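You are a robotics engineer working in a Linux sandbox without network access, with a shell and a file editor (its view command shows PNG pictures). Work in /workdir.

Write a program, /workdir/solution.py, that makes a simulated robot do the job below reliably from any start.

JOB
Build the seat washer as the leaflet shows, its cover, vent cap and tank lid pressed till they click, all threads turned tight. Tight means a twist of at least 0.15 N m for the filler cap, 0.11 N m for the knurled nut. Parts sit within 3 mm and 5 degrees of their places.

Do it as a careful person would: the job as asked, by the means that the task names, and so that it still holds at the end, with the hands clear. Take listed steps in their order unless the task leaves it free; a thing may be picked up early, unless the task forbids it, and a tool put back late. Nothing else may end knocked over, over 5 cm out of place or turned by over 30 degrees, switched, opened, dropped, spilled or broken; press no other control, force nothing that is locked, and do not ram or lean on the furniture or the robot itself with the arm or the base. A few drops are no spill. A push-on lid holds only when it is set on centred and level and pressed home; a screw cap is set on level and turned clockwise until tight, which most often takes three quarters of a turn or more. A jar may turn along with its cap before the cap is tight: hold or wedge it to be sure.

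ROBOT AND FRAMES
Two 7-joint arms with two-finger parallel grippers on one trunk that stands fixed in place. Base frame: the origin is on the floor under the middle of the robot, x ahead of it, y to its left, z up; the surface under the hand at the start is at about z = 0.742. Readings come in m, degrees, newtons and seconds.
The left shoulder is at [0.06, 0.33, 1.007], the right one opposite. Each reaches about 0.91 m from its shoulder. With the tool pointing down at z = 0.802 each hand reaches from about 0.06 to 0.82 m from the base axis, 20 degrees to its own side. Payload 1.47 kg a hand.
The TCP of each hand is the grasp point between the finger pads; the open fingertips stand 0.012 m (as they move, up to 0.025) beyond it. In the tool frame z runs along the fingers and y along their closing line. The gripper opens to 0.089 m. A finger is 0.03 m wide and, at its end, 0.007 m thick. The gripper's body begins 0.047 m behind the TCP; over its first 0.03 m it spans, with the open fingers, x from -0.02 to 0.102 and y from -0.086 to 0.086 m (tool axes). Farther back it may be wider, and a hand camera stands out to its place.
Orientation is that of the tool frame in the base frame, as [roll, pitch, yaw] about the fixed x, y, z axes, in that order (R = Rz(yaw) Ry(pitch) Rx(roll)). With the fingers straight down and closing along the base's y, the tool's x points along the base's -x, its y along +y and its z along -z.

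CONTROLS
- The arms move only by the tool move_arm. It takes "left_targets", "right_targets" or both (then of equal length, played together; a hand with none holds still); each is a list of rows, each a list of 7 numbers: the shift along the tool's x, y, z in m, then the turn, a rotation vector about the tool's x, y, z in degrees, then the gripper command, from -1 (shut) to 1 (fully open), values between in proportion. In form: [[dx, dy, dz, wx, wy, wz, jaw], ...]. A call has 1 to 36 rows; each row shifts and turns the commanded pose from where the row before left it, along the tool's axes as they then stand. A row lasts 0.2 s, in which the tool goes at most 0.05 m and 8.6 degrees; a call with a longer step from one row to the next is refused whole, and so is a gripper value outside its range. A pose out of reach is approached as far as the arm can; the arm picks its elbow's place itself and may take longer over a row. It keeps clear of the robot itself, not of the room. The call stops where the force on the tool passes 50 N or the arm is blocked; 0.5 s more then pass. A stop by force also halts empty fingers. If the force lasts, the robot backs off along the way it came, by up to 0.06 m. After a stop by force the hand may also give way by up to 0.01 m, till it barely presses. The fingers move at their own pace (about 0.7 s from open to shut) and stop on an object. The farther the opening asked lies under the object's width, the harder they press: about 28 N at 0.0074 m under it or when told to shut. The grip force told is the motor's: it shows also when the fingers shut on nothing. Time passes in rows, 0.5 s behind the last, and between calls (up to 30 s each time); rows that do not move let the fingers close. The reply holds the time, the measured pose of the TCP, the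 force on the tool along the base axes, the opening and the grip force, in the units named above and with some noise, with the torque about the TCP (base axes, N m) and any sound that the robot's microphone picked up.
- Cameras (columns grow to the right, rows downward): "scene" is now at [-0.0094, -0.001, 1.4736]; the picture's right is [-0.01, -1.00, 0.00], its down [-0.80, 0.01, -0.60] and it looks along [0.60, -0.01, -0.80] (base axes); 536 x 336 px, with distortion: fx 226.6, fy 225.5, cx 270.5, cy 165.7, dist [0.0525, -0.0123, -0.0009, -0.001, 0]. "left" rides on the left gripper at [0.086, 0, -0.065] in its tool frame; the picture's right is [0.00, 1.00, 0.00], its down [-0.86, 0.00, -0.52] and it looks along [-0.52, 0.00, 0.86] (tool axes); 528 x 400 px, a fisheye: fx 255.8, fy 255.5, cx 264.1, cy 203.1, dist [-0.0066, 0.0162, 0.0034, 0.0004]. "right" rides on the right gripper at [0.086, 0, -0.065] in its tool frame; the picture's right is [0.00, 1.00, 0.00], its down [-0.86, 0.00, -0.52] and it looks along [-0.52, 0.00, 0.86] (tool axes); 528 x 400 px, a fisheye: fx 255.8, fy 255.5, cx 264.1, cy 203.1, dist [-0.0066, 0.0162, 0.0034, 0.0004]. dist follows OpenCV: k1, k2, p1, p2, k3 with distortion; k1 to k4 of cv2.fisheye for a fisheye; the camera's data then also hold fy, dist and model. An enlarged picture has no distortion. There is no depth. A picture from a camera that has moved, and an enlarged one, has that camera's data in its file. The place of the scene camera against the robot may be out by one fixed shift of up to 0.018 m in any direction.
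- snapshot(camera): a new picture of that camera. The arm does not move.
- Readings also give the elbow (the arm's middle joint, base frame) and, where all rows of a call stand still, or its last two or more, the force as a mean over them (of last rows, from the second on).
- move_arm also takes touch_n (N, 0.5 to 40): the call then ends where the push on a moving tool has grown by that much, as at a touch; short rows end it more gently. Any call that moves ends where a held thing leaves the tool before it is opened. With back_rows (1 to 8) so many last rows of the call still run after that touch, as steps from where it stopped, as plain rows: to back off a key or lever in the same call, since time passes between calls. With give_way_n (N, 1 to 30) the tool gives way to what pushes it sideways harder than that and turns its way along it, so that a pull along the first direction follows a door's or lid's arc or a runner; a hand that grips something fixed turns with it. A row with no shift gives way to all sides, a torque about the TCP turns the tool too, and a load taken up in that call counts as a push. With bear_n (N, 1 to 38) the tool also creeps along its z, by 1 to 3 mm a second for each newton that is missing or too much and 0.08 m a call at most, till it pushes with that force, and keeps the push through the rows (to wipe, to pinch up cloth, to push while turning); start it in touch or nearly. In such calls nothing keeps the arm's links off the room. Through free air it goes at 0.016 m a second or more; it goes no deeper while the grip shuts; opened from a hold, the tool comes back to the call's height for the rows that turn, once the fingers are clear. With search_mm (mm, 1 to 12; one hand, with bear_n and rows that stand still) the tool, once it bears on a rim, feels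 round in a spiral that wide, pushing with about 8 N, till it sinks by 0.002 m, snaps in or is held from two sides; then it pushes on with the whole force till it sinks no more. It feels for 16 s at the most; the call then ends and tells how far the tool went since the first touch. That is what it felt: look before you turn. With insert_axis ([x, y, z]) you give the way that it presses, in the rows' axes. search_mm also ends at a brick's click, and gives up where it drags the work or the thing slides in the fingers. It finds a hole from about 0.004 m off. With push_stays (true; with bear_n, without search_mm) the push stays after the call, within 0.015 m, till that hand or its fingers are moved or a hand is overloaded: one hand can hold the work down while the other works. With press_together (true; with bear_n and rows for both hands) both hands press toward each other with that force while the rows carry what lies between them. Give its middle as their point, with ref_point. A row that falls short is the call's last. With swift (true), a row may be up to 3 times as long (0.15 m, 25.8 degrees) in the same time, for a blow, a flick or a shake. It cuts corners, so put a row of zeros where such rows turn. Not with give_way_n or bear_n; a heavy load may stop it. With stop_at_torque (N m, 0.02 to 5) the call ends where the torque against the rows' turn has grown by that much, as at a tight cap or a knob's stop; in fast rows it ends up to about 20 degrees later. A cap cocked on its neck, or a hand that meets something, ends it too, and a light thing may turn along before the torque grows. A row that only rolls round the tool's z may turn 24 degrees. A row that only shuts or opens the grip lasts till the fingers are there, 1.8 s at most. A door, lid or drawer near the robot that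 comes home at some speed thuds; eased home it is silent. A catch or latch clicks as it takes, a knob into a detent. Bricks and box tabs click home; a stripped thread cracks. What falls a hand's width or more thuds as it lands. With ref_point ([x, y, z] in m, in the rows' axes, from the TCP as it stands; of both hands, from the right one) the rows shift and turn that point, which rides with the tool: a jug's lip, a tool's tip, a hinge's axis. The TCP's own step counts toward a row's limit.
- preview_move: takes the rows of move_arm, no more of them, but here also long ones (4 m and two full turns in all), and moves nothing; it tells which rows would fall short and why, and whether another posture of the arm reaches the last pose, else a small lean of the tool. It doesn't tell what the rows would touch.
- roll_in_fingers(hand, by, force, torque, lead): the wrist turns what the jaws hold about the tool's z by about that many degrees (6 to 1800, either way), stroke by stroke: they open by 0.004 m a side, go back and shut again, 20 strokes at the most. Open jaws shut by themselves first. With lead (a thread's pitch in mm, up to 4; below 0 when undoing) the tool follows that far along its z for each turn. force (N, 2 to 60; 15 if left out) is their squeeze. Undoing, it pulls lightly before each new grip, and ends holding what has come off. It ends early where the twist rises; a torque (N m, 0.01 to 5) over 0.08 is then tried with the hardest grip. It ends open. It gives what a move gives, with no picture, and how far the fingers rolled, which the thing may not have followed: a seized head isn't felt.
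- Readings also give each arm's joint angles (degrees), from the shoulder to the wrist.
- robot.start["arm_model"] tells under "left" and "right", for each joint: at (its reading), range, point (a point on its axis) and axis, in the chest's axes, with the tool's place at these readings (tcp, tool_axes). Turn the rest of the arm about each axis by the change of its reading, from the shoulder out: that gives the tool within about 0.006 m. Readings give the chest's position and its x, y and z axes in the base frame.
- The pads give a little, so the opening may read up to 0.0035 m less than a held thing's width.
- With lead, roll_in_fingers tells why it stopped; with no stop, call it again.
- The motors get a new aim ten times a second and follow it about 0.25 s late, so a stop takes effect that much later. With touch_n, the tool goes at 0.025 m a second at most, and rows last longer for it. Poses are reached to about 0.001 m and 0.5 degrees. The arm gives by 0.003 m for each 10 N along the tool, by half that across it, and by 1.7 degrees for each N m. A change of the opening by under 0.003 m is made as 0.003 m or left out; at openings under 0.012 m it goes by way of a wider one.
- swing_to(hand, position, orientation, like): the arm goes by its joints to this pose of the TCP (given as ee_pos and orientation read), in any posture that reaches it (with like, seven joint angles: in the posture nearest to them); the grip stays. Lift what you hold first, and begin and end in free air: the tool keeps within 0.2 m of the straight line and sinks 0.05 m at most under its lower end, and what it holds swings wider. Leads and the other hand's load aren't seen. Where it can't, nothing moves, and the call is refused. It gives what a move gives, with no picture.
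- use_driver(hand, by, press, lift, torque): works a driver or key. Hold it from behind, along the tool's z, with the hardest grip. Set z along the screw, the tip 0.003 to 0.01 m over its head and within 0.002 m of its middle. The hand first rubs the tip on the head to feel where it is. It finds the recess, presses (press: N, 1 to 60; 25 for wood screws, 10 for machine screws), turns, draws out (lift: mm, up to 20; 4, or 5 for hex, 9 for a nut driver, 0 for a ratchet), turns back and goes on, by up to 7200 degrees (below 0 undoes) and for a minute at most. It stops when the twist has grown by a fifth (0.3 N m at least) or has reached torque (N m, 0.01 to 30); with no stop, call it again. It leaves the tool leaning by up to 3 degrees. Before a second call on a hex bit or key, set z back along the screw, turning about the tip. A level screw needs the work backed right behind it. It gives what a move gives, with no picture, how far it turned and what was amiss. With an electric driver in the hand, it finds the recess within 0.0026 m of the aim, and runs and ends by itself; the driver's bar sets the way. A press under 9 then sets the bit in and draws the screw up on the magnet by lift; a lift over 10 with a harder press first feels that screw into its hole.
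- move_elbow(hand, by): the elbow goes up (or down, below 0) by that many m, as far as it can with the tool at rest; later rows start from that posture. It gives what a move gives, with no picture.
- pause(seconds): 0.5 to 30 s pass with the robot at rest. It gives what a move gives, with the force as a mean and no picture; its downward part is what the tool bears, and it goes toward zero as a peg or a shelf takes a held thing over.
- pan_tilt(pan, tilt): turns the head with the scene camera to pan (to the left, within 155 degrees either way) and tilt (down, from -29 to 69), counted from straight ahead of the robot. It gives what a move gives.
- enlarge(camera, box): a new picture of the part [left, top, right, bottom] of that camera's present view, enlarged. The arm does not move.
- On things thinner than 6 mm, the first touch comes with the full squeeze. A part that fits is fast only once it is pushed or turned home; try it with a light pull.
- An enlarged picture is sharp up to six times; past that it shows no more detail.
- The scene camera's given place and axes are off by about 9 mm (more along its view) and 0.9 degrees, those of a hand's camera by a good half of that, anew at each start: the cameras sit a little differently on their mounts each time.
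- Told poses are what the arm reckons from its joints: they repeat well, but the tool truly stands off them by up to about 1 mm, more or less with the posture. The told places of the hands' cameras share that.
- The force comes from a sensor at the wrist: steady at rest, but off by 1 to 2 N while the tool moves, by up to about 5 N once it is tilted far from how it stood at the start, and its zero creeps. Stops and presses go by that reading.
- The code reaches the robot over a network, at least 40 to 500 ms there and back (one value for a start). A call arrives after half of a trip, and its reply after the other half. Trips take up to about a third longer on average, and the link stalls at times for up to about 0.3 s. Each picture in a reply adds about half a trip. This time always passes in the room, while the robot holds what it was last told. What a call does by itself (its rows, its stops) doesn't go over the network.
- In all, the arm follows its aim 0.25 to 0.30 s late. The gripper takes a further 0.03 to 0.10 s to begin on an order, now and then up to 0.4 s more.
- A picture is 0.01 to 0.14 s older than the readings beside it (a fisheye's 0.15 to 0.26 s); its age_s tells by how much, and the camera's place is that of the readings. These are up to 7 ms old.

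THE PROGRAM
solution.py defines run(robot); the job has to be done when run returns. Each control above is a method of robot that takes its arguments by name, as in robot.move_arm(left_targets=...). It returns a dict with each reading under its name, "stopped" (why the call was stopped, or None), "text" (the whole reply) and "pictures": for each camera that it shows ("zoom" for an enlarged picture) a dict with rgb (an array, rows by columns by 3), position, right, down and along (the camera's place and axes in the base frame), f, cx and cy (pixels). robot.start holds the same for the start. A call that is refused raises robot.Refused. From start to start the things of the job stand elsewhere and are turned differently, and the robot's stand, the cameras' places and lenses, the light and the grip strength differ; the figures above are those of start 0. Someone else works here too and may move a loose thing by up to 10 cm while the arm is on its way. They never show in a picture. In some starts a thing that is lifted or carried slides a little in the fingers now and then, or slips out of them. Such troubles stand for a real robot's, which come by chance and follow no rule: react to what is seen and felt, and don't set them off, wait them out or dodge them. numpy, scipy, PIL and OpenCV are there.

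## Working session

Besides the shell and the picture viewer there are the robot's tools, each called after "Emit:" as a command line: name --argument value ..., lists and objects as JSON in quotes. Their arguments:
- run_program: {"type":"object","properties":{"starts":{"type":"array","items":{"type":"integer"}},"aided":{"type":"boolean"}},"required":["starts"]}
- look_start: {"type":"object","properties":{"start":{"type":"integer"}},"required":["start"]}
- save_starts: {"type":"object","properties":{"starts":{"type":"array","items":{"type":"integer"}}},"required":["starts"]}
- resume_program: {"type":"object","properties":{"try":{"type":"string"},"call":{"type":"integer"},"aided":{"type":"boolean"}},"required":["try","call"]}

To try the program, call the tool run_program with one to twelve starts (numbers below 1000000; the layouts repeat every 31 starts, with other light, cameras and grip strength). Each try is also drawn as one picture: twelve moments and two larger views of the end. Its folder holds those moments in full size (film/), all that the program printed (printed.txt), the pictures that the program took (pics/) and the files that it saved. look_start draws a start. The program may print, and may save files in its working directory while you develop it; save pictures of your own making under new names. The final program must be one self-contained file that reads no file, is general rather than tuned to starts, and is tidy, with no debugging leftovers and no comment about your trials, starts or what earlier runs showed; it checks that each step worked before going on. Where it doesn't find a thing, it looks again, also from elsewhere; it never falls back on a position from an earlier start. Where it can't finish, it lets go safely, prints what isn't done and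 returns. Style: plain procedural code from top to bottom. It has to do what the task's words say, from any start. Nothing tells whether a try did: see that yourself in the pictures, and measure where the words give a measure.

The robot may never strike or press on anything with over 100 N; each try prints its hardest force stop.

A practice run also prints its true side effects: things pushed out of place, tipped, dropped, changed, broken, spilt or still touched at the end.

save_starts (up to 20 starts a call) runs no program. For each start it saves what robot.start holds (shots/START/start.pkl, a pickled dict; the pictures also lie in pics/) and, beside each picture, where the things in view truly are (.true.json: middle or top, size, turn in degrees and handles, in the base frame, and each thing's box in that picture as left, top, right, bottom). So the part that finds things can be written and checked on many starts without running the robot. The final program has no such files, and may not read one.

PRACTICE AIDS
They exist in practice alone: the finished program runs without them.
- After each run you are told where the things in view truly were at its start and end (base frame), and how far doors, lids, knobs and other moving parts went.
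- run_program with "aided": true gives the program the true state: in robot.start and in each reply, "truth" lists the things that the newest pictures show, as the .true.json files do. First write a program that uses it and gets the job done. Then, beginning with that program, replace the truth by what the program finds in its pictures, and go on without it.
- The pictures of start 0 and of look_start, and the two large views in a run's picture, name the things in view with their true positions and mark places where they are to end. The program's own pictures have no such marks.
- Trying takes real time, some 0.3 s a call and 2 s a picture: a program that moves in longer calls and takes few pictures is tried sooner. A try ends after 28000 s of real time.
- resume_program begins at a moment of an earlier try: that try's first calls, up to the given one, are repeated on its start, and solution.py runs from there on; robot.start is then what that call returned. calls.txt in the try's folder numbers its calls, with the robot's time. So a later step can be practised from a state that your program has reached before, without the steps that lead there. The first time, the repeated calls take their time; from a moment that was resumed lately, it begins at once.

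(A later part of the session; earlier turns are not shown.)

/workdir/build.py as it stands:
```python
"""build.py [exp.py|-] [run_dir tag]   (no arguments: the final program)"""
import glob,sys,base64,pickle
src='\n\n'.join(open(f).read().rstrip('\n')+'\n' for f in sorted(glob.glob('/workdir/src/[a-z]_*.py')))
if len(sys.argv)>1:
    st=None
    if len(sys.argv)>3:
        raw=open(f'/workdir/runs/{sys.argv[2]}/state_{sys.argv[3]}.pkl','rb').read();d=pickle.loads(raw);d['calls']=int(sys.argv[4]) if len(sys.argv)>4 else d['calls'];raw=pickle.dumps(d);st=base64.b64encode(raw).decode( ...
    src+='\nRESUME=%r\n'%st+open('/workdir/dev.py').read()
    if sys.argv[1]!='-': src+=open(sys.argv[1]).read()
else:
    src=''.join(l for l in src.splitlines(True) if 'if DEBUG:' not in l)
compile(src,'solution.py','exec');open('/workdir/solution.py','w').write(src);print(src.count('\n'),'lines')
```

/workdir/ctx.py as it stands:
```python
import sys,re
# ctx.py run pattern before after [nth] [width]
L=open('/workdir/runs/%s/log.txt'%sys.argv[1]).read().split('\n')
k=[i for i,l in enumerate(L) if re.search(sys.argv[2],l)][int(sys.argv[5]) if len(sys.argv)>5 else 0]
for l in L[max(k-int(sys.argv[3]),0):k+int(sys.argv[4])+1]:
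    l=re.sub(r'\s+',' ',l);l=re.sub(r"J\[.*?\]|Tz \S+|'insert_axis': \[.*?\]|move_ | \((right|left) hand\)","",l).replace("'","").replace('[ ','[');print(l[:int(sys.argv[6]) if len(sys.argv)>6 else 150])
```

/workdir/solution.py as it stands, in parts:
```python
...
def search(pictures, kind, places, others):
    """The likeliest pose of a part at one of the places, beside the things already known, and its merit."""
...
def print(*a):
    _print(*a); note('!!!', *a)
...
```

View /workdir/runs/046_start168/film.png

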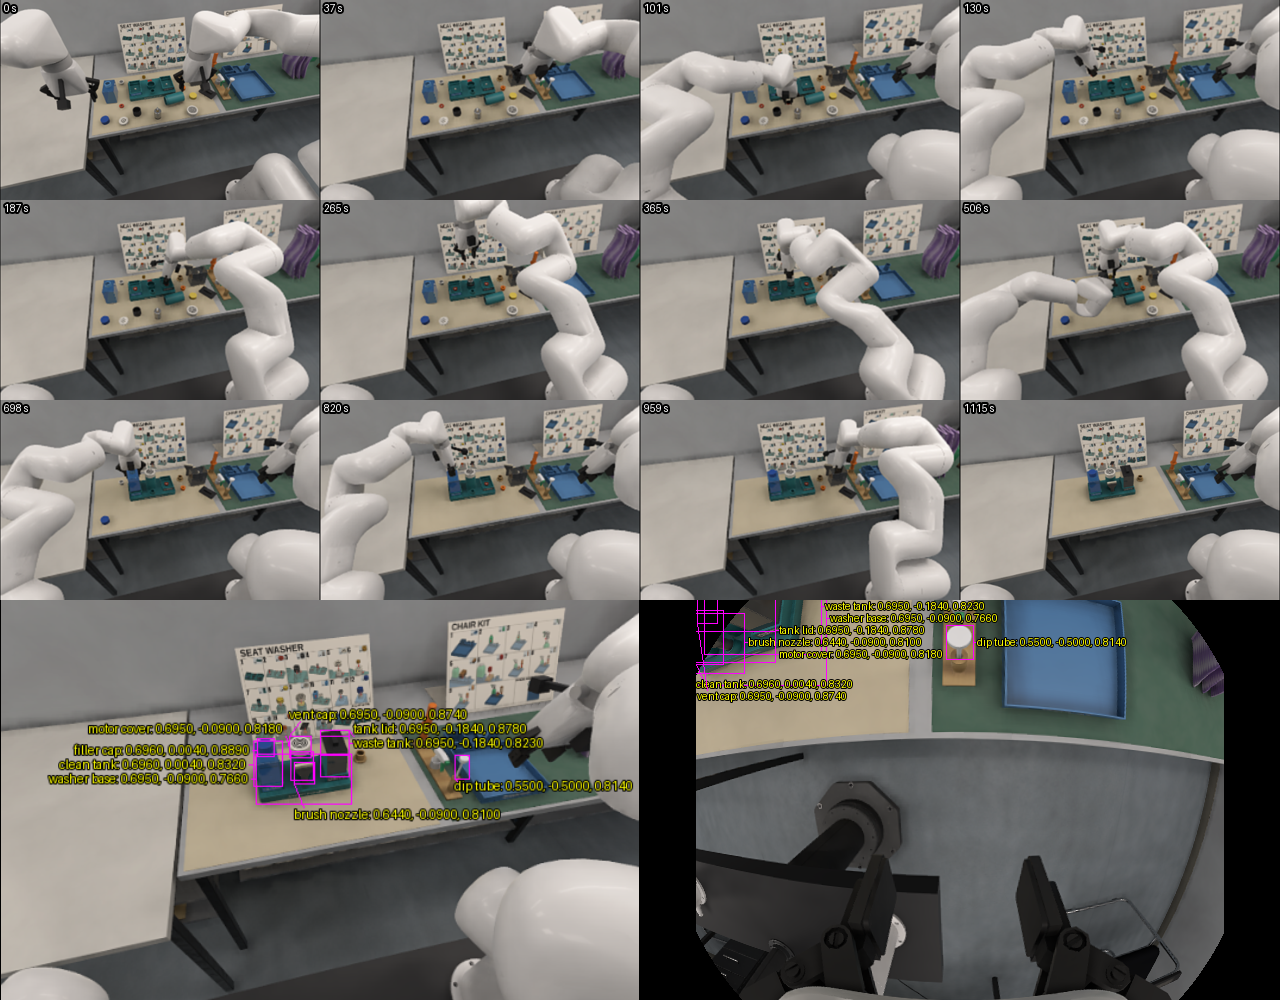

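```bash
cd /workdir && cat t36.py | head -20; for s in 155 158 161 163 166 168 170 172 174 176 179 181; do f=runs/046_start$s/log.txt; echo "$s snaps $(grep -o 'snap' $f | wc -l) pops $(grep -o 'pop' $f | wc -l) crack $(grep -c -i 'crack' $f) thuds $(grep -c thud $f) torque-stops: $(grep 'stop_at_torque' $f | grep -i 'stopped' | sed -E 's/.*stop_at_torque: ([0-9.]+).*stopped in row ([0-9]+).*/\1@\2/' | tr '\n' ' ')"; done; grep 'stop_at_torque' runs/046_start155/log.txt | cut -c1-230
```

```text
import glob,re,sys
for d in sorted(glob.glob('runs/03[457]_start*')):
    L=open(d+'/log.txt').read().split('\n')
    k=[i for i,l in enumerate(L) if l.startswith('=== checkpoint '+sys.argv[1])]
    if not k: continue
    out=[];cnt=0
    for l in L[k[0]+1:]:
        if l.startswith('==='): break
        if l.startswith('#') and ('bear_n' in l or 'snap' in l or "'touch_n': 4" in l):
            m=re.search(r"\[([\d.]+), (-?[\d.]+), ([\d.]+)\] F \[(.*?)\]",l)
            b=re.search(r"'bear_n': (\d+)",l)
            out.append('%s z%s F(%s)%s'%(b.group(1)+'N' if b else 't',m.group(3),m.group(4).replace(' ',''),' SNAP' if 'snap' in l else ''))
    print(d[5:],' | '.join(out[:6]))
155 snaps 3 pops 0 crack 0 thuds 0 torque-stops: #248 562s move_ R 15 {'stop_at_torque': 0.15} [585.4, -73.7, 870.4] F [0.2, -0.2, 0.2] Tz -0.03 g 21.5 27.6 J[29, 27, -4, 98, 2, 55, 34] stopped in row 9 (right hand): the torque grew by the amount asked  #253 571s move_ R 15 {'stop_at_torque': 0.15} [586.2, -73.6, 870.2] F [0.4, -0.3, 0.2] Tz -0.14 g 20.3 27.9 J[28, 27, -2, 97, 1, 55, 25] stopped in row 7 (right hand): the torque grew by the amount asked  #443 1010s move_ L 35 {'stop_at_torque': 0.21} [580.6, 20.3, 907.8] F [-0.6, 1.1, 0.2] Tz -0.21 g 41.3 27.4 J[28, 30, 4, 86, -3, 64, 20] stopped in row 16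 (left hand): the torque grew by the amount asked  #448 1018s move_ L 35 {'stop_at_torque': 0.21} [580.9, 20.9, 906.9] F [-1.0, 0.9, 0.9] Tz -0.22 g 41.7 27.4 J[34, 30, -4, 87, 2, 64, 66] stopped in row 3 (left hand): the torque grew by the amount asked  
158 snaps 3 pops 0 crack 0 thuds 0 torque-stops: #309 683s move_ R 15 {'stop_at_torque': 0.15} [720.2, -150.1, 870.1] F [0.1, 0.2, 0.5] Tz -0.1 g 20.5 26.8 J[19, 48, -6, 64, 5, 66, 26] stopped in row 12 (right hand): the torque grew by the amount asked  #314 690s move_ R 15 {'stop_at_torque': 0.15} [720.4, -150.2, 869.5] F [0.3, 0.2, 0.4] Tz 0.05 g 20.8 27.1 J[15, 47, 1, 64, 0, 66, -7] stopped in row 3 (right hand): the torque grew by the amount asked  #514 1135s move_ R 35 {'stop_at_torque': 0.21} [730.2, -58.6, 909.8] F [-0.4, -0.3, -0.3] Tz -0.13 g 41.2 26.5 J[17, 53, 4, 49, 8, 71, -56] stopped in row 4 (right hand): the torque grew by the amount asked  #519 1142s move_ R 35 {'stop_at_torque': 0.21} [730.5, -59.4, 910.2] F [-1.5, -1.0, 0.7] Tz -0.14 g 41.2 26.2 J[16, 55, 6, 46, 7, 73, -62] stopped in row 3 (right hand): the torque grew by the amount asked  
161 snaps 3 pops 0 crack 0 thuds 0 torque-stops: #212 474s move_ L 15 {'stop_at_torque': 0.15} [679.5, 73.0, 869.7] F [-0.1, -0.7, 0.3] Tz -0.09 g 20.4 28.1 J[19, 46, 6, 66, -5, 68, 23] stopped in row 10 (left hand): the torque grew by the amount asked  #217 481s move_ L 15 {'stop_at_torque': 0.15} [678.7, 72.6, 870.3] F [0.0, -0.6, 0.3] Tz -0.03 g 21.6 27.9 J[22, 46, 2, 66, -1, 68, 48] stopped in row 3 (left hand): the torque grew by the amount asked  #437 971s move_ L 35 {'stop_at_torque': 0.21} [683.3, 167.4, 906.6] F [0.0, -0.7, 0.9] Tz -0.14 g 41.6 20.7 J[17, 38, -4, 73, 2, 69, 17] stopped in row 16 (left hand): the torque grew by the amount asked  #442 979s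 move_ L 35 {'stop_at_torque': 0.21} [683.1, 167.6, 906.5] F [0.4, -0.6, 0.8] Tz -0.16 g 41.6 16.7 J[23, 38, -12, 74, 7, 69, 62] stopped in row 3 (left hand): the torque grew by the amount asked  
163 snaps 3 pops 0 crack 0 thuds 0 torque-stops: #258 524s move_ R 15 {'stop_at_torque': 0.15} [610.5, -136.5, 868.5] F [-0.6, 1.2, 0.0] Tz -0.04 g 20.4 27.9 J[24, 26, -5, 99, 4, 54, 46] stopped in row 14 (right hand): the torque grew by the amount asked  #263 531s move_ R 15 {'stop_at_torque': 0.15} [610.2, -137.4, 868.4] F [-0.2, 0.5, -0.3] Tz 0.01 g 20.8 27.8 J[18, 26, 1, 99, 0, 53, 10] stopped in row 2 (right hand): the torque grew by the amount asked  #505 1055s move_ R 35 {'stop_at_torque': 0.21} [609.2, -42.8, 906.1] F [-0.6, 1.4, -0.3] Tz -0.15 g 41.2 27.0 J[32, 33, -6, 81, 4, 67, -23] stopped in row 15 (right hand): the torque grew by the amount asked  #510 1063s move_ R 35 {'stop_at_torque': 0.21} [608.6, -43.2, 905.3] F [-0.8, 1.0, -0.3] Tz -0.17 g 42.0 27.6 J[26, 33, 2, 82, -1, 66, -67] stopped in row 3 (right hand): the torque grew by the amount asked  
166 snaps 3 pops 0 crack 0 thuds 0 torque-stops: #274 638s move_ L 15 {'stop_at_torque': 0.15} [648.2, 28.8, 869.7] F [0.0, 0.2, 0.2] Tz -0.07 g 21.6 27.4 J[24, 44, 5, 70, -4, 67, 45] stopped in row 9 (left hand): the torque grew by the amount asked  #279 647s move_ L 15 {'stop_at_torque': 0.15} [648.5, 28.5, 869.6] F [-0.4, 0.1, -0.2] Tz -0.12 g 20.4 28.1 J[25, 44, 3, 69, -2, 67, 57] stopped in row 6 (left hand): the torque grew by the amount asked  #472 1094s move_ L 35 {'stop_at_torque': 0.21} [647.5, 123.9, 908.6] F [0.1, 0.2, -0.5] Tz -0.09 g 41.6 27.2 J[17, 33, 3, 81, -2, 66, 20] stopped in row 16 (left hand): the torque grew by the amount asked  #477 1103s move_ L 35 {'stop_at_torque': 0.21} [647.4, 123.3, 907.3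] F [0.2, 0.9, -0.1] Tz -0.19 g 41.6 26.5 J[23, 33, -5, 81, 3, 66, 66] stopped in row 3 (left hand): the torque grew by the amount asked  
168 snaps 3 pops 0 crack 0 thuds 0 torque-stops: #232 494s move_ R 15 {'stop_at_torque': 0.15} [695.0, -91.0, 869.2] F [-1.0, 0.1, 0.3] Tz -0.06 g 20.4 28.0 J[22, 48, -3, 62, 4, 69, 24] stopped in row 9 (right hand): the torque grew by the amount asked  #237 503s move_ R 15 {'stop_at_torque': 0.15} [694.5, -91.2, 869.1] F [-0.9, -0.7, -0.4] Tz -0.05 g 22.1 27.8 J[22, 48, -2, 63, 2, 69, 17] stopped in row 7 (right hand): the torque grew by the amount asked  #436 930s move_ L 35 {'stop_at_torque': 0.21} [692.4, 3.1, 908.1] F [-1.8, -0.3, -0.1] Tz -0.12 g 41.3 19.0 J[31, 53, -2, 49, -6, 74, 57] stopped in row 4 (left hand): the torque grew by the amount asked  #441 937s move_ L 35 {'stop_at_torque': 0.21} [692.5, 2.8, 908.6] F [-1.5, -0.4, 0.9] Tz -0.14 g 41.3 19.1 J[31, 54, -3, 47, -6, 75, 60] stopped in row 3 (left hand): the torque grew by the amount asked  
170 snaps 3 pops 0 crack 0 thuds 1 torque-stops: #244 512s move_ L 15 {'stop_at_torque': 0.15} [620.9, 81.4, 869.5] F [0.6, 0.3, 0.4] Tz -0.03 g 22.0 28.0 J[20, 32, 5, 89, -3, 58, 11] stopped in row 7 (left hand): the torque grew by the amount asked  #249 521s move_ L 15 {'stop_at_torque': 0.15} [621.0, 81.3, 869.5] F [0.5, 0.5, 0.0] Tz -0.01 g 20.4 27.8 J[21, 32, 3, 89, -2, 58, 18] stopped in row 5 (left hand): the torque grew by the amount asked  #440 935s move_ L 35 {'stop_at_torque': 0.21} [621.8, 175.2, 906.9] F [-0.1, 0.7, 0.4] Tz -0.02 g 41.6 27.2 J[13, 25, 4, 94, -2, 61, 21] stopped in row 15 (left hand): the torque grew by the amount asked  #445 942s move_ L 35 {'stop_at_torque': 0.21} [621.2, 174.1, 906.9] F [-0.4, -0.1, 0.4] Tz -0.15 g 41.6 27.6 J[19, 25, -4, 94, 1, 62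, 67] stopped in row 3 (left hand): the torque grew by the amount asked  
172 snaps 3 pops 0 crack 0 thuds 0 torque-stops: #227 465s move_ R 15 {'stop_at_torque': 0.15} [641.6, -122.1, 869.5] F [-0.2, 0.4, -0.1] Tz -0.1 g 20.4 27.5 J[23, 34, -4, 87, 2, 59, 24] stopped in row 9 (right hand): the torque grew by the amount asked  #232 472s move_ R 15 {'stop_at_torque': 0.15} [641.5, -122.3, 869.4] F [-0.5, -0.3, -0.1] Tz -0.1 g 22.0 27.8 J[20, 33, 0, 88, 0, 58, 3] stopped in row 3 (right hand): the torque grew by the amount asked  #425 879s move_ R 35 {'stop_at_torque': 0.21} [645.2, -29.9, 905.7] F [-1.2, 0.4, 0.5] Tz -0.1 g 41.3 27.5 J[20, 42, 12, 68, -9, 71, -20] stopped in row 14 (right hand): the torque grew by the amount asked  #430 886s move_ R 35 {'stop_at_torque': 0.21} [645.1, -29.4, 906.6] F [-0.6, 0.5, 0.1] Tz -0.06 g 42.0 26.8 J[15, 42, 19, 69, -14, 70, -61] stopped in row 3 (right hand): the torque grew by the amount asked  
174 snaps 3 pops 0 crack 0 thuds 0 torque-stops: #219 468s move_ R 15 {'stop_at_torque': 0.15} [648.7, -24.3, 870.4] F [-0.1, 0.4, -0.4] Tz -0.05 g 21.6 27.9 J[30, 43, -3, 71, 2, 65, 24] stopped in row 8 (right hand): the torque grew by the amount asked  #224 476s move_ R 15 {'stop_at_torque': 0.15} [648.7, -24.4, 870.1] F [-0.1, 0.3, -0.3] Tz -0.1 g 20.4 27.7 J[28, 43, -1, 71, 1, 65, 15] stopped in row 7 (right hand): the torque grew by the amount asked  #416 882s move_ L 35 {'stop_at_torque': 0.21} [651.4, 69.7, 906.0] F [0.5, -0.1, -0.7] Tz -0.14 g 41.6 19.5 J[25, 38, -2, 73, 0, 69, 17] stopped in row 16 (left hand): the torque grew by the amount asked  #421 889s move_ L 35 {'stop_at_torque': 0.21} [652.9, 70.0, 906.7] F [0.2, 0.4, -0.6] Tz -0.16 g 41.6 16.6 J[31, 39, -10, 72, 6, 70, 65] stopped in row 3 (left hand): the torque grew by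 the amount asked  
176 snaps 3 pops 0 crack 0 thuds 0 torque-stops: #215 461s move_ R 15 {'stop_at_torque': 0.15} [595.5, -91.0, 870.8] F [0.6, 0.7, 0.0] Tz 0.02 g 20.3 28.1 J[26, 28, -3, 96, 3, 57, 31] stopped in row 9 (right hand): the torque grew by the amount asked  #220 468s move_ R 15 {'stop_at_torque': 0.15} [594.9, -90.3, 870.9] F [0.6, -0.2, -0.3] Tz -0.1 g 22.1 27.9 J[23, 28, 1, 96, 0, 57, 12] stopped in row 2 (right hand): the torque grew by the amount asked  #439 925s move_ L 35 {'stop_at_torque': 0.21} [595.4, 4.0, 906.4] F [0.1, 0.0, 0.0] Tz 0.02 g 42.1 21.9 J[35, 34, -6, 80, 3, 67, 18] stopped in row 15 (left hand): the torque grew by the amount asked  #444 932s move_ L 35 {'stop_at_torque': 0.21} [595.4, 3.9, 906.1] F [-0.2, 0.1, 0.1] Tz -0.11 g 41.6 20.8 J[41, 35, -13, 79, 8, 67, 62] stopped in row 3 (left hand): the torque grew by the amount asked  
179 snaps 3 pops 0 crack 0 thuds 0 torque-stops: #250 628s move_ R 15 {'stop_at_torque': 0.15} [626.6, -42.4, 870.0] F [-0.6, -0.4, 0.5] Tz 0.05 g 20.8 28.1 J[30, 37, -4, 81, 3, 62, 42] stopped in row 11 (right hand): the torque grew by the amount asked  #255 637s move_ R 15 {'stop_at_torque': 0.15} [626.9, -42.2, 869.8] F [-0.8, -1.3, 1.0] Tz -0.06 g 21.6 28.1 J[26, 37, 2, 80, -1, 62, 12] stopped in row 2 (right hand): the torque grew by the amount asked  #447 1120s move_ L 35 {'stop_at_torque': 0.21} [626.8, 52.7, 905.9] F [-0.1, 0.2, 0.7] Tz -0.01 g 42.0 22.0 J[20, 35, 8, 78, -5, 67, 22] stopped in row 15 (left hand): the torque grew by the amount asked  #452 1129s move_ L 35 {'stop_at_torque': 0.21} [626.5, 51.9, 906.6] F [-0.4, 0.6, 0.5] Tz -0.19 g 41.6 20.2 J[26, 35, 0, 78, 0, 67, 66] stopped in row 3 (left hand): the torque grew by the amount asked  
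181 snaps 3 pops 0 crack 0 thuds 1 torque-stops: #269 649s move_ R 15 {'stop_at_torque': 0.15} [645.2, -141.0, 870.7] F [-0.8, 0.0, 0.0] Tz -0.1 g 20.4 28.0 J[21, 33, -4, 87, 4, 60, 26] stopped in row 9 (right hand): the torque grew by the amount asked  #274 658s move_ R 15 {'stop_at_torque': 0.15} [645.2, -140.8, 870.2] F [-1.0, 0.3, 0.0] Tz -0.07 g 21.6 27.8 J[17, 33, 0, 87, 2, 60, 3] stopped in row 3 (right hand): the torque grew by the amount asked  #467 1130s move_ R 35 {'stop_at_torque': 0.21} [645.9, -45.5, 906.7] F [-1.0, 0.0, -0.6] Tz -0.14 g 42.0 27.8 J[19, 41, 10, 69, -6, 71, -14] stopped in row 16 (right hand): the torque grew by the amount asked  #472 1138s move_ R 35 {'stop_at_torque': 0.21} [646.5, -46.4, 905.6] F [-1.5, -0.4, 0.1] Tz -0.16 g 41.6 26.5 J[13, 42, 19, 70, -12, 71, -61] stopped in row 3 (right hand): the torque grew by the amount asked  
#248 562s move_ R 15 {'stop_at_torque': 0.15} [585.4, -73.7, 870.4] F [0.2, -0.2, 0.2] Tz -0.03 g 21.5 27.6 J[29, 27, -4, 98, 2, 55, 34] stopped in row 9 (right hand): the torque grew by the amount asked 
#253 571s move_ R 15 {'stop_at_torque': 0.15} [586.2, -73.6, 870.2] F [0.4, -0.3, 0.2] Tz -0.14 g 20.3 27.9 J[28, 27, -2, 97, 1, 55, 25] stopped in row 7 (right hand): the torque grew by the amount asked 
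#403 887s move_ L 35 {'stop_at_torque': 0.21} [581.4, 21.1, 915.4] F [-0.2, 0.5, 0.3] Tz 0.04 g 42.1 27.4 J[20, 30, 14, 86, -8, 66, -56]  
#408 903s move_ L 35 {'stop_at_torque': 0.21} [580.5, 20.4, 912.9] F [-0.1, 0.8, 0.3] Tz 0.02 g 41.7 27.3 J[20, 30, 14, 86, -8, 65, -55]  
#413 918s move_ L 35 {'stop_at_torque': 0.21} [580.5, 21.0, 912.7] F [-0.4, 0.6, 0.3] Tz 0.02 g 41.7 27.3 J[19, 30, 15, 87, -8, 65, -55]  
#418 934s move_ L 35 {'stop_at_torque': 0.21} [582.0, 19.5, 911.7] F [-1.1, 1.6, -0.1] Tz 0.02 g 42.1 27.7 J[20, 30, 14, 86, -8, 66, -55]  
#423 950s move_ L 35 {'stop_at_torque': 0.21} [582.0, 19.3, 911.3] F [-1.7, 2.4, 4.3] Tz 0.04 g 41.3 27.3 J[19, 30, 16, 86, -9, 65, -55]  
#428 966s move_ L 35 {'stop_at_torque': 0.21} [581.1, 20.8, 909.3] F [-0.7, 1.2, 0.2] Tz 0.03 g 41.7 27.4 J[18, 30, 17, 87, -9, 64, -54]  
#433 982s move_ L 35 {'stop_at_torque': 0.21} [580.8, 20.3, 909.1] F [-0.7, 1.5, 2.8] Tz 0.03 g 42.1 27.1 J[17, 30, 18, 87, -10, 64, -54]  
#438 998s move_ L 35 {'stop_at_torque': 0.21} [580.7, 20.1, 907.9] F [-0.8, 1.7, 0.2] Tz 0.01 g 41.7 27.4 J[18, 30, 16, 87, -9, 64, -54]  
#443 1010s move_ L 35 {'stop_at_torque': 0.21} [580.6, 20.3, 907.8] F [-0.6, 1.1, 0.2] Tz -0.21 g 41.3 27.4 J[28, 30, 4, 86, -3, 64, 20] stopped in row 16 (left hand): the torque grew by the amount asked 
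#448 1018s move_ L 35 {'stop_at_torque': 0.21} [580.9, 20.9, 906.9] F [-1.0, 0.9, 0.9] Tz -0.22 g 41.7 27.4 J[34, 30, -4, 87, 2, 64, 66] stopped in row 3 (left hand): the torque grew by the amount asked 
```

```bash
cd /workdir && python3 ctx.py 046_start166 '!!! second' 22 50 0 170 | grep -v 'swing'
```

```text
#77 197s R 17 {touch_n: 5} [647.7, -64.0, 806.4] F [-0.6, -0.5, -0.2]  g 23.2 2.4  
#78 picture right
 washer 0.95 114 d[1.35 -0.25 0.65] r[0.23 -0.1 -0.05] [648.12 30.08 742.65] tilt 0.3 yaw -89.5
 held second seal 0.87 d[3.64 0.24 -0.57] r[0.09 1.68 -0.09]
#79 200s R 4 {touch_n: 5} [646.2, -65.5, 802.0] F [-0.6, -0.7, 2.0]  g 23.2 2.7 
#80 202s R 4 {touch_n: 3} [647.1, -65.6, 793.4] F [0.4, -0.4, 1.1]  g 24.0 4.8 stopped in row 4: the held thing left the tool 
#81 204s R 6 {bear_n: 6, } [647.4, -65.3, 791.5] F [-1.8, -1.4, 5.3]  g 24.0 4.5 
 pressed second seal [d[0.9 0.71 -0.01] r[0.09 -0.23 -0. ]]
#82 206s R 3 [647.4, -65.3, 791.6] F [-0.7, -0.4, 0.1]  g 33.5 0.1 
#83 207s R 4 [647.4, -64.9, 809.9] F [-0.4, -0.1, -0.1]  g 33.5 0.1 
#84 picture right
 washer 0.93 130 d[-0.13 0.43 0.69] r[0.16 -0.09 0.09] [647.99 30.51 742.69] tilt 0.2 yaw -89.4
 sight second seal 0 d[0. 0. 0.] r[0. 0. -0.] [648.19 -64.26 766.43] tilt 0.2 yaw 135.5
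 askew second seal 0.99 [648.56 -64.02 770.51] tilt 19.3 yaw 135.4
 seated second seal 0.99 d[-0.33 -0.47 4.09] r[13.36 -13.7 -0.09]
#85 212s R 12 [647.1, -65.2, 879.8] F [-0.6, -0.1, -0.1]  g 33.5 0.0  
#86 picture right
#87 216s R 12 [646.4, -65.5, 810.3] F [-0.5, 0.5, -0.2]  g 33.5 0.1  
 washer 0.96 198 d[0.35 -0.12 0.28] r[0.04 -0.12 -0.06] [648.34 30.39 742.28] tilt 0.1 yaw -89.5
 sight second seal 0 d[0. 0. 0.] r[0. -0. -0.] [648.43 -64.32 766.21] tilt 0.1 yaw 135.4
 askew second seal 0.98 [648.89 -64.18 770.75] tilt 19.4 yaw 135.4
 seated second seal 0.98 d[-0.25 -0.55 4.54] r[13.76 -13.45 0.04]
!!! second seal: it doesnt sit right
#88 218s R 7 [645.2, -66.2, 992.3] F [-0.6, -0.1, -0.5]  g 33.5 0.0 
PLAN second seal final 32 right pinch 25.8 back 0 tilt 0 from [648. -65. 771.] roll 66 to [649. -64. 766.] roll 21
#90 223s R 3 [647.8, -65.1, 992.1] F [-0.8, -0.3, 0.1]  g 39.6 0.1 
#91 picture right
#92 226s R 5 [648.1, -65.2, 872.0] F [-0.8, -0.2, -0.1]  g 39.6 0.0 
#93 229s R 14 {touch_n: 5} [648.0, -65.2, 815.8] F [-0.7, -0.3, 0.1]  g 39.6 0.0  
#94 picture right
 sight second seal 1.0 d[-0.31 0.13 -0.19] r[0. -0.01 -0.19] [648.58 -64.05 770.55] tilt 19.4 yaw 135.2
#95 232s R 8 {touch_n: 5} [647.6, -65.0, 796.7] F [-0.4, -0.1, -0.1]  g 39.6 0.1 
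#96 234s R 5 [647.6, -65.0, 796.8] F [-0.5, -0.2, -0.1]  g 25.2 5.0 
#97 236s R 5 [647.8, -65.1, 826.8] F [-0.5, -0.5, 0.3]  g 25.2 5.4 
#98 239s R 9 [652.7, -60.4, 840.0] F [-0.8, 0.1, -0.3]  g 25.2 5.6  
#99 242s R 9 {touch_n: 5} [652.7, -60.0, 807.6] F [-0.8, 0.0, -0.1]  g 25.2 5.7  
#100 picture right
 washer 0.96 122 d[-0.28 -0.11 0.48] r[0.15 -0.16 0.01] [648.06 30.28 742.48] tilt 0.2 yaw -89.5
 held second seal 0.6 d[-1.7 0.2 -0.06] r[-0.21 -30.02 -0.14]
!!! second seal: it has slid too far in the fingers
#101 245s R 4 [652.6, -60.1, 837.4] F [-0.4, -0.1, -0.1]  g 25.2 5.3 
#102 248s R 10 [422.6, -268.5, 880.7] F [-0.6, -0.4, 0.0]  g 24.8 4.9  
#103 252s R 19 {touch_n: 5} [422.4, -268.3, 797.3] F [-0.5, -0.2, 0.1]  g 24.8 5.3  
#104 picture right
 held second seal 0.56 d[-0.12 -0. -0.74] r[-0.04 -0.13 -0.09]
#105 255s R 4 [422.9, -268.4, 775.0] F [-0.5, -0.3, -0.1]  g 24.8 5.1 
#106 257s R 9 {touch_n: 2.5} [422.8, -268.5, 770.5] F [-2.0, 0.3, 4.0]  g 24.4 3.7  stopped in row 5: TOUCH 
#107 259s R 3 [422.7, -268.5, 770.5] F [-0.9, -0.2, 0.2]  g 34.0 0.2 
#108 261s R 4 [422.6, -268.1, 792.8] F [-0.9, -0.6, -0.2]  g 34.0 0.0 
#109 263s R 8 [420.9, -267.8, 992.3] F [-0.4, -0.5, -0.2]  g 34.0 0.2 
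PLAN second seal final 25 right pinch 25.8 back 0 tilt 0 from [429. -268. 742.] roll 0 to [649. -64. 766.] roll 21
#111 267s R 3 [430.0, -267.0, 991.8] F [-0.7, -0.2, 0.0]  g 40.0 0.1 
#112 picture right
#113 270s R 5 [429.4, -267.3, 872.2] F [-0.7, -0.2, 0.2]  g 40.0 0.0 
#114 274s R 20 {touch_n: 5} [429.4, -267.4, 782.1] F [-0.4, -0.1, 0.4]  g 40.0 0.0  
#115 picture right
 sight second seal 0.93 d[2.02 0.45 0.56] r[0.02 0.03 -0. ] [431.43 -267.15 742.56] tilt 0.0 yaw 54.8
#116 277s R 7 {touch_n: 5} [431.5, -267.1, 768.1] F [-0.6, 0.0, 0.1]  g 40.0 0.0 
#117 280s R 5 [431.5, -267.1, 768.2] F [-0.4, 0.0, 0.3]  g 23.2 2.5 
#118 281s R 4 [431.3, -267.3, 798.0] F [-0.5, 0.0, 0.0]  g 23.2 2.6 
#119 284s R 11 [648.3, -64.0, 879.0] F [-0.6, -0.1, -0.2]  g 23.2 2.9  
#120 289s R 17 {touch_n: 5} [649.1, -63.6, 806.7] F [-0.5, 0.1, 0.0]  g 23.2 2.4  
#121 picture right
 washer 0.96 111 d[0.11 0.2 0.52] r[0.17 -0.13 -0.06] [648.17 30.48 742.52] tilt 0.2 yaw -89.5
 held second seal 0.83 d[0.53 0.33 -0.74] r[0.06 -0.52 0.08]
#122 291s R 4 {touch_n: 5} [647.7, -63.7, 800.0] F [-0.7, -0.1, 0.0]  g 23.2 2.0 
#123 293s R 4 {touch_n: 3} [648.0, -64.0, 791.5] F [-0.3, -0.3, 0.9]  g 24.0 4.6 stopped in row 4: TOUCH 
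#124 295s R 6 {bear_n: 6, } [648.2, -63.9, 791.5] F [-2.7, -1.5, 5.0]  g 24.0 4.8 
 pressed second seal [d[0.21 0.05 0.36] r[0.12 -0.22 -0. ]]
#125 297s R 3 [648.1, -64.0, 791.5] F [-0.4, -0.3, 0.4]  g 33.5 0.0 
#126 299s R 4 [648.3, -63.4, 810.5] F [-0.5, -0.1, -0.2]  g 34.0 0.1 
```

```bash
cd /workdir && python3 build.py && python3 - <<'E'
import re,ast
s=open('solution.py').read();t=ast.parse(s)
names=[]
for n in t.body:
    if isinstance(n,(ast.FunctionDef,ast.ClassDef)): names.append(n.name)
    elif isinstance(n,ast.Assign):
        for x in ast.walk(n.targets[0]):
            if isinstance(x,ast.Name): names.append(x.id)
    elif isinstance(n,(ast.Import,ast.ImportFrom)): names+=[a.asname or a.name for a in n.names]
used=[x.id for x in ast.walk(t) if isinstance(x,ast.Name) and isinstance(x.ctx,ast.Load)]
print('unused',[n for n in names if n not in used])
print('dups',[n for n in set(names) if names.count(n)>1])
import builtins
loc={x.id for x in ast.walk(t) if isinstance(x,ast.Name) and isinstance(x.ctx,ast.Store)}|{x.arg for x in ast.walk(t) if isinstance(x,ast.arg)}|{x.name for x in ast.walk(t) if isinstance(x,(ast.ExceptHandler,ast.FunctionDef))}
print('undefined',{u for u in used if u not in names and u not in loc and not hasattr(builtins,u)})
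for f in ast.walk(t):
    if isinstance(f,ast.FunctionDef):
        st={x.id for x in ast.walk(f) if isinstance(x,ast.Name) and isinstance(x.ctx,ast.Store)}|{a.arg for a in f.args.args}
        ld={x.id for x in ast.walk(f) if isinstance(x,ast.Name) and isinstance(x.ctx,ast.Load)}
        if st-ld-{'_'}: print(f.name,st-ld-{'_'})
print('longest',max(map(len,s.split('\n'))), sum(len(l)>130 for l in s.split('\n')))
print([l for l in s.split('\n') if re.search(r'DEBUG|open\(|pickle|truth|note\(|sleep|trial|start \d',l)])
E
sed -n 1,330p solution.py
```

```text
2115 lines
unused ['run']
dups []
undefined set()
longest 137 7
[]
"""Builds the seat washer in the order of its leaflet.

Every part has a small model of solids, edges and colours. The hand cameras are
first calibrated on their own fingers, then the models are matched to pictures
to find the parts, to see how a part sits in the fingers and where it must go.
Lengths are in mm and angles in degrees; a pose is a 4 x 4 matrix.
"""
from collections import namedtuple
from itertools import product

import cv2
import numpy as np
from scipy.spatial.transform import Rotation

X, Y, Z = np.eye(3)
FLOOR = 742   # the height of the table


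# ---------------------------------------------------------------- poses

def shift(x=0.0, y=0.0, z=0.0):
    pose = np.eye(4)
    pose[:3, 3] = x, y, z
    return pose


def turn(vector, about=(0, 0, 0)):
    """A turn by a rotation vector about a point."""
    pose = np.eye(4)
    pose[:3, :3] = Rotation.from_rotvec(vector, degrees=True).as_matrix()
    pose[:3, 3] = about - pose[:3, :3] @ about
    return pose


def inverse(pose):
    return np.linalg.inv(pose)


def carry(pose, points):
    return np.asarray(points, float) @ pose[:3, :3].T + pose[:3, 3]


def turn_of(pose):
    return Rotation.from_matrix(pose[:3, :3]).as_rotvec(degrees=True)


def unit(vector):
    return vector / (np.linalg.norm(vector, axis=-1, keepdims=True) + 1e-12)


def wrap(angle):
    return (angle + 180) % 360 - 180


def bearing(vector):
    return np.degrees(np.arctan2(vector[1], vector[0]))


def angle_between(a, b):
    return np.degrees(np.arccos(np.clip(unit(a) @ unit(b), -1, 1)))


def lean_of(pose):
    return angle_between(pose[:3, 2], Z)


def lying(pose):
    return lean_of(pose) > 30


def levelled(pose):
    """The pose with its z axis set upright."""
    return shift(*pose[:3, 3]) @ turn(Z * bearing(pose[:3, 0]))


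# ---------------------------------------------------------------- shapes

def tube(radius, low, high, wall=999, at=(0, 0)):
    return [1, *at, radius, radius, low, high, wall]


def block(half_x, half_y, low, high, wall=999, at=(0, 0)):
    return [0, *at, half_x, half_y, low, high, wall]


def distance(solids, points):
    """Signed distance of points from a union of tubes and blocks."""
    is_round, x, y, half_x, half_y, low, high, wall = np.asarray(solids, float).T
    dx = np.abs(points[..., :1] - x)
    dy = np.abs(points[..., 1:2] - y)
    side = np.where(is_round > 0, np.hypot(dx, dy) - half_x, corner(dx - half_x, dy - half_y))
    side = np.maximum(side, -side - wall)
    return corner(side, np.maximum(low - points[..., 2:], points[..., 2:] - high)).min(-1)


def corner(a, b):
    return np.hypot(np.maximum(a, 0), np.maximum(b, 0)) + np.minimum(np.maximum(a, b), 0)


def ring(radius, z, count=36, at=(0, 0)):
    """Edge samples, each a point and the edge's direction there."""
    a = (np.arange(count) + 0.5) * 2 * np.pi / count
    return np.c_[at[0] + radius * np.cos(a), at[1] + radius * np.sin(a), np.full(count, z),
                 -np.sin(a), np.cos(a), np.zeros(count)]


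def line(a, b, count):
    a, b = np.array(a, float), np.array(b, float)
    share = np.linspace(0, 1, count + 2)[1:-1, None]
    return np.c_[a + share * (b - a), np.tile(unit(b - a), (count, 1))]


def oblong(half_x, half_y, z, count=10, at=(0, 0), cut=0):
    x, y = at
    sides = []
    for s in (-1, 1):
        sides.append(line((x - half_x + cut, y + s * half_y, z), (x + half_x - cut, y + s * half_y, z), count))
        sides.append(line((x + s * half_x, y - half_y + cut, z), (x + s * half_x, y + half_y - cut, z), count))
    return np.vstack(sides)


def posts(half_x, half_y, low, high, count=6):
    return np.vstack([line((s * half_x, t * half_y, low), (s * half_x, t * half_y, high), count)
                      for s in (-1, 1) for t in (-1, 1)])


# ---------------------------------------------------------------- the parts
# A part's frame has its origin in the middle of its foot and z up. "walls" are
# round walls (radius, low, high and, if off the axis, x and y), whose outline depends on the point of view.

def shape(solids, edges, walls=()):
    solids, walls = np.array(solids, float), [(*wall, 0, 0)[:5] for wall in walls]
    return {"solids": solids, "edges": np.vstack(edges), "walls": walls, "height": solids[:, 6].max(),
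            "radius": np.where(solids[:, 0] > 0, solids[:, 3] + np.hypot(solids[:, 1], solids[:, 2]),
                               np.hypot(*(np.abs(solids[:, 1:3]) + solids[:, 3:5]).T)).max()}


def span(model):
    """The radius of a ball round a shape's middle that holds all of it."""
    return np.hypot(model["radius"], np.abs(model["solids"][:, 5:7] - model["height"] / 2).max())


def lowest(model, pose):
    return carry(pose, model["edges"][:, :3])[:, 2].min()


def bulk_of(kind):
    """The middle of a part's bulk."""
    return Z * {"motor": 27, "clean": 47, "strainer": 17, "lid": 9.5}.get(kind, SHAPES[kind]["height"] / 2)


def turned_over(kind, pose):
    return pose @ turn(Y * 180, bulk_of(kind))


def right_way_up(kind, pose):
    """The same pose with the upper end for the top, if the part has no top or bottom."""
    return turned_over(kind, pose) if kind in EITHER_WAY and pose[2, 2] < 0 else pose


def joined(parts):
    """One shape made of several, each given with the place of its foot; all but the first lend it few edge samples."""
    strides = [1] + [max(len(model["edges"]) // 50, 1) for model, _ in parts[1:]]
    return shape(np.vstack([model["solids"] + (0, x, y, 0, 0, z, z, 0) for model, (x, y, z) in parts]),
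                 [model["edges"][::stride] + (*place, 0, 0, 0) for (model, place), stride in zip(parts, strides)],
                 [np.add(wall, (0, z, z, x, y)) for model, (x, y, z) in parts for wall in model["walls"]])


CLEAN_SIDE, DIRTY_SIDE, HOLDER, SWITCH = (-94, 0), (94, 0), (0, -52), (0, 50)
POCKETS = (CLEAN_SIDE, DIRTY_SIDE)
OBLONG = ("clean", "waste", "lid", "nozzle")    # the other parts are round
EITHER_WAY = ("seal", "nut", "foam", "float")   # these have no top or bottom

SHAPES = {
    "base": shape(
        [block(135, 70, 0, 24), tube(25.1, 22, 48, 3), tube(14, 22, 45.5, 3.6, HOLDER), block(14, 9, 22, 30, at=SWITCH)]
        + [block(34, 51, 22, 48, 3.8, at) for at in POCKETS] + [tube(5, 22, 31.5, at=at) for at in POCKETS]
        + [block(30, 5, 22, 32, at=(at[0], y)) for at in POCKETS for y in (-42.4, 42.4)],
        [oblong(135, 69.8, 22.6, 14, cut=12), ring(22.7, 48.2), ring(24.95, 48.2),
         ring(10.3, 44.9, 20, HOLDER), ring(14, 46, 20, HOLDER)]
        + [oblong(30.1, 47.1, 48, 12, at) for at in POCKETS] + [oblong(33.9, 50.7, 48, 12, at) for at in POCKETS]
        + [ring(4.55, 31.6, 16, at) for at in POCKETS]),
    "seal": shape([tube(12.9, 0, 8.5, 7)], [ring(13, 8.4, 48), ring(5.9, 7.6), ring(13, 0.7)], [(13, 1, 8.4)]),
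    "boot": shape([tube(21.3, 1.3, 36, 2.7), tube(19.7, 0, 4)],
                  [ring(21.4, 35.85, 60), ring(18.2, 34.9, 48), ring(21.4, 1.35, 48)], [(21.4, 2, 35)]),
    "motor": shape([tube(16, 0, 2), tube(17.8, 1.9, 54), tube(6, 54, 56.5), tube(2.9, 56, 81)],
                   [ring(17.8, 52.6, 48), ring(6, 54.5, 20), ring(3, 79.7, 12), ring(17.85, 8, 48), ring(18, 2.1), ring(16, 0, 24)],
                   [(17.8, 2, 8), (17.7, 8, 52), (3, 58, 79)]),
    "impeller": shape([tube(23.4, 0, 12, 20)],
                      [ring(23.55, 12, 60), ring(11.9, 11.4), ring(8.1, 12, 24), ring(3.4, 11.6, 16), ring(23.55, 0.6),
                       ring(3.6, 0, 12)]),
    "nut": shape([tube(10.8, 0, 13, 7.4)], [ring(10.9, 13, 48), ring(3.4, 12.6, 24), ring(10.85, 0.4)], [(10.8, 0, 13)]),
    "cover": shape([tube(28.9, 0, 96.5), tube(25.8, 96, 104, 3.5)],
                   [ring(25.9, 104, 48), ring(22.6, 104, 48), ring(28.8, 96.2, 48), ring(28.6, 0.5, 48), ring(26, 0, 24)]
                   + [ring(r, 96.8, 16) for r in (18.6, 16.5, 13.95, 11.9, 9.3, 7.25)],
                   [(28.9, 1, 88), (28.9, 88, 96), (25.85, 98, 103.5)]),
    "foam": shape([tube(21.9, 0, 16.8), tube(20.6, 16, 18)], [ring(22, 16.8, 60), ring(22, 1.2)], [(22, 1, 16)]),
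    "vent": shape([tube(29.4, 0, 22), tube(28.3, 21, 23)],
                  [ring(29.5, 22, 48), ring(29.5, 0), ring(26.3, 0)]
                  + [ring(r, 23.4, 20) for r in (21.1, 18.8, 15.8, 13.5, 10.55, 8.25)], [(29.55, 1, 22)]),
    "clean": shape([block(29.2, 46.2, 0, 94.4), tube(16, 94, 114, 4)],
                   [oblong(29.2, 46.15, 94.1, 12, cut=3), oblong(29, 46.15, 1.2, 6, cut=3), posts(29, 45.7, 2, 93),
                    ring(16.05, 114.2), ring(12, 113.2), ring(16.1, 96.8)], [(16.1, 97, 114)]),
    "strainer": shape([tube(9.2, 0, 2), tube(11.1, 1.9, 15), tube(15.4, 14.7, 22.4), tube(14.8, 22, 23)],
                      [ring(15.5, 22.4, 48), ring(15.55, 14.6), ring(11.35, 14.6, 24), ring(11.25, 1.8, 24), ring(9.3, -0.1, 24)]
                      + [ring(r, 23.2, 20) for r in (11, 9.8, 8.25, 7.05)], [(15.4, 15, 22), (11.25, 2, 14)]),
    "cap": shape([tube(20.8, 0.8, 23), tube(20, 0, 24)],
                 [ring(19.8, 24, 24), ring(20.95, 22.7, 60), ring(20.8, 0.6, 60), ring(20, 0, 24), ring(16.6, 0)], [(20.9, 1, 23)]),
    "waste": shape([block(29.2, 46.2, 0, 96, 2.8), block(29.2, 46.2, 0, 3), tube(6.7, 0, 69), tube(4.5, 69, 87)],
                   [oblong(29.2, 46.2, 95.9, 12), oblong(26.3, 43.4, 96, 8), oblong(29.1, 46.1, 0.5, 6),
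                    oblong(29.2, 46.2, 3.4, 8), posts(29.15, 46.1, 2, 95), ring(4.5, 87, 16)], [(4.5, 70, 86)]),
    "float": shape([tube(14.9, 0, 18, 9.7)], [ring(15, 17.85, 48), ring(5.2, 16.9), ring(15, 1.2)], [(15, 0, 18)]),
    "lid": shape([block(26, 43, 0, 7), block(29, 45.6, 7, 11.1), block(7.6, 25.4, 11, 26.3)],
                 [oblong(29.35, 46.65, 10.1, 18, cut=2), oblong(7.55, 25.45, 26.3, 8, cut=2), oblong(8.2, 26.35, 12, 6, cut=2),
                  oblong(26, 43, 0, 3)]),
    "nozzle": shape([tube(9.5, 0, 45), block(18, 7.7, 45, 62), block(26.6, 7.7, 62, 79), block(25, 4.1, 79, 87.5)],
                    [oblong(25, 4, 87.7, 8), oblong(25.2, 4.3, 80.5, 8), oblong(26.9, 7.8, 78.1, 6, cut=2), ring(9.75, 0.5, 20)]
                    + [line((s * 9.8, t * 7.7, 45), (s * 27, t * 7.7, 72.4), 6) for s in (-1, 1) for t in (-1, 1)],
                    [(9.7, 1, 40)]),
    "stand": shape([tube(22.2, 0, 5), tube(15, 5, 26.5, 4.5)], [ring(22.2, 4.7), ring(15, 26.4), ring(10.5, 26.4)],
                   [(15, 6, 26)]),
}


# ---------------------------------------------------------------- the hand

FULLY_OPEN = 88.8
CAMERA_MOUNT = np.array([[0, -0.8558, -0.5173, 86.3], [1, 0, 0, 0], [0, -0.5173, 0.8558, -64.4], [0, 0, 0, 1]])
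FINGER_OFFSET = shift(-0.18, 0.15, -1.1) @ turn((0, 0.3, 0.14))   # where the fingers' outline lies against the tool


def fingertip(gap):
    """How far the fingertips stand beyond the TCP; the linkage swings them out as they close."""
    return np.sqrt(55 ** 2 - (gap / 2 - 9) ** 2) - 29.9


def hand_shape(gap):
    """The fingers and the body as the hand's own camera sees them."""
    tip, edges = fingertip(gap), []
    solids = [block(20, 50, -120, -44), block(37, 50, -300, -77), block(13, 18, -110, -73, at=(-41, 0))]
    for s in (-1, 1):
        pad = s * gap / 2
        solids += [block(15.5, 3.5, tip - 38, tip, at=(0, pad + s * 3.5)),
                   block(7, 4, tip - 38, tip - 8, at=(0, pad + s * 10.5)),
                   block(15, 18, tip - 70, tip - 35, at=(0, pad + s * 18))]
        edges += [line((14.32, pad + s * 3, tip), (14.32, pad + s * 6.5, tip), 8),
                  line((15.65, pad + s * 7.03, tip - 2), (15.65, pad + s * 7.03, tip - 13), 10),
                  line((12, pad, tip - 1), (-12, pad, tip - 1), 12),
                  line((-14.38, pad, tip - 3.5), (-14.38, pad, tip - 31.5), 12)]
        if gap < 30:
            edges += [line((6.73, pad + s * 14.29, tip - 10.5), (6.73, pad + s * 14.29, tip - 23.5), 8),
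                      line((13.37, pad + s * 0.2, tip - 1), (13.37, pad + s * 1.6, tip - 1), 3)]
    return shape(solids, edges)


def hand_balls(gap):
    """Balls (x, y, z, radius) that fill the hand: fingers, linkage, body, wrist and camera."""
    tip, balls = fingertip(gap), []
    for s in (-1, 1):
        pad = s * gap / 2
        balls += [(x, pad + s * 3.5, tip - z, 3.5) for x in (-12.5, -4, 4, 12.5) for z in (3.5, 14, 26)]
        balls += [(x, pad + s * 10, tip - z, 4.5) for x in (-3, 3) for z in (13, 25)]
        balls += [(x, pad + s * y, tip - z, r) for x in (-7, 7) for y, z, r in ((9, 41, 9), (19, 52, 10), (30, 62, 12))]
        balls += [(x, s * y, -62, 15) for x in (-6, 6) for y in (12, 36)] + [(0, s * 13, -110, 38)]
    balls += [(0, 0, -150, 42), (0, 0, -195, 44), (0, 0, -247, 62), (88, 0, -68, 19), (60, 0, -90, 10), (-41, 0, -88, 19)]
    return np.array(balls)


# ---------------------------------------------------------------- the leaflet
# Each step: the part, what it sits on, its place there, how far above that place it first meets
# anything and how far above it comes to rest, the push that gets it there, and how it is made fast.

Step = namedtuple("Step", "name parent place entry rest push fastening")
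STEPS = [
    Step("first seal", "base", (*CLEAN_SIDE, 24), 8, 0, 6, None),
    Step("second seal", "base", (*DIRTY_SIDE, 24), 8, 0, 6, None),
    Step("boot", "base", (0, 0, 24), 26, 0, 8, None),
    Step("motor", "boot", (0, 0, 4.2), 32, 0, 10, None),
    Step("impeller", "motor", (0, 0, 57.9), 24, 0, 8, None),
    Step("nut", "motor", (0, 0, 69.8), 12, 5.7, 4, "thread"),
    Step("cover", "base", (0, 0, 24), 86, 1.5, 10, "click"),
    Step("foam", "cover", (0, 0, 96), 7, 0, 4, None),
    Step("vent", "cover", (0, 0, 96.3), 18, 1.5, 10, "click"),
    Step("clean", "base", (*CLEAN_SIDE, 32.7), 16, 0, 10, None),
    Step("strainer", "clean", (0, 0, 99), 15, 0, 5, None),
    Step("cap", "clean", (0, 0, 102), 21, 9, 5, "thread"),
    Step("waste", "base", (*DIRTY_SIDE, 32.7), 16, 0, 10, None),
    Step("float", "waste", (0, 0, 66), 31, 0, 4, None),
    Step("lid", "waste", (0, 0, 90), 8, 1, 10, "click"),
    Step("nozzle", "base", (*HOLDER, 24), 23, 0, 8, None),
]


# ---------------------------------------------------------------- matching models to pictures
# A picture is an enlarged (pinhole) view with the camera's pose and the hand it rides on.

def pixels(picture, points):
    local = carry(inverse(picture["camera"]), points)
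    return local[..., :2] / np.maximum(local[..., 2:], 1.0) * picture["f"] + picture["centre"]


def sample(image, at):
    at = np.asarray(at, np.float32)
    flat = at.reshape(-1, at.shape[-2], 2)
    found = [cv2.remap(image, flat[k:k + 30000], None, cv2.INTER_LINEAR, borderMode=cv2.BORDER_REPLICATE)
             for k in range(0, len(flat), 30000)]
    return np.concatenate(found).reshape(at.shape[:-1] + image.shape[2:])


def in_frame(picture, at):
    return ((at > 3) & (at < np.array(picture["rgb"].shape[1::-1]) - 4)).all(-1)


def pixels_per_mm(picture, point):
    return picture["f"] / max(carry(inverse(picture["camera"]), point)[2], 30)


def develop(picture):
    """Adds a smoothed copy with the shadows lifted, and its level of noise."""
    tone = cv2.GaussianBlur(16 * np.sqrt(picture["rgb"].astype(np.float32) + 8), (0, 0), 0.8)
    noise = np.median(np.linalg.norm(np.diff(tone, axis=1), axis=2))
    return dict(picture, tone=tone, noise=max(noise, 0.6), fields={})


def unhidden(points, eye, model, pose, margin):
    """Which points are seen from the eye past a body, found by marching along the lines of sight."""
    points, eye = carry(inverse(pose), points), carry(inverse(pose), eye)
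    ray, length = unit(eye - points), np.linalg.norm(eye - points, axis=1)
    to_middle = Z * model["height"] / 2 - points
    nearest = np.clip((to_middle * ray).sum(1), 0, length)
```

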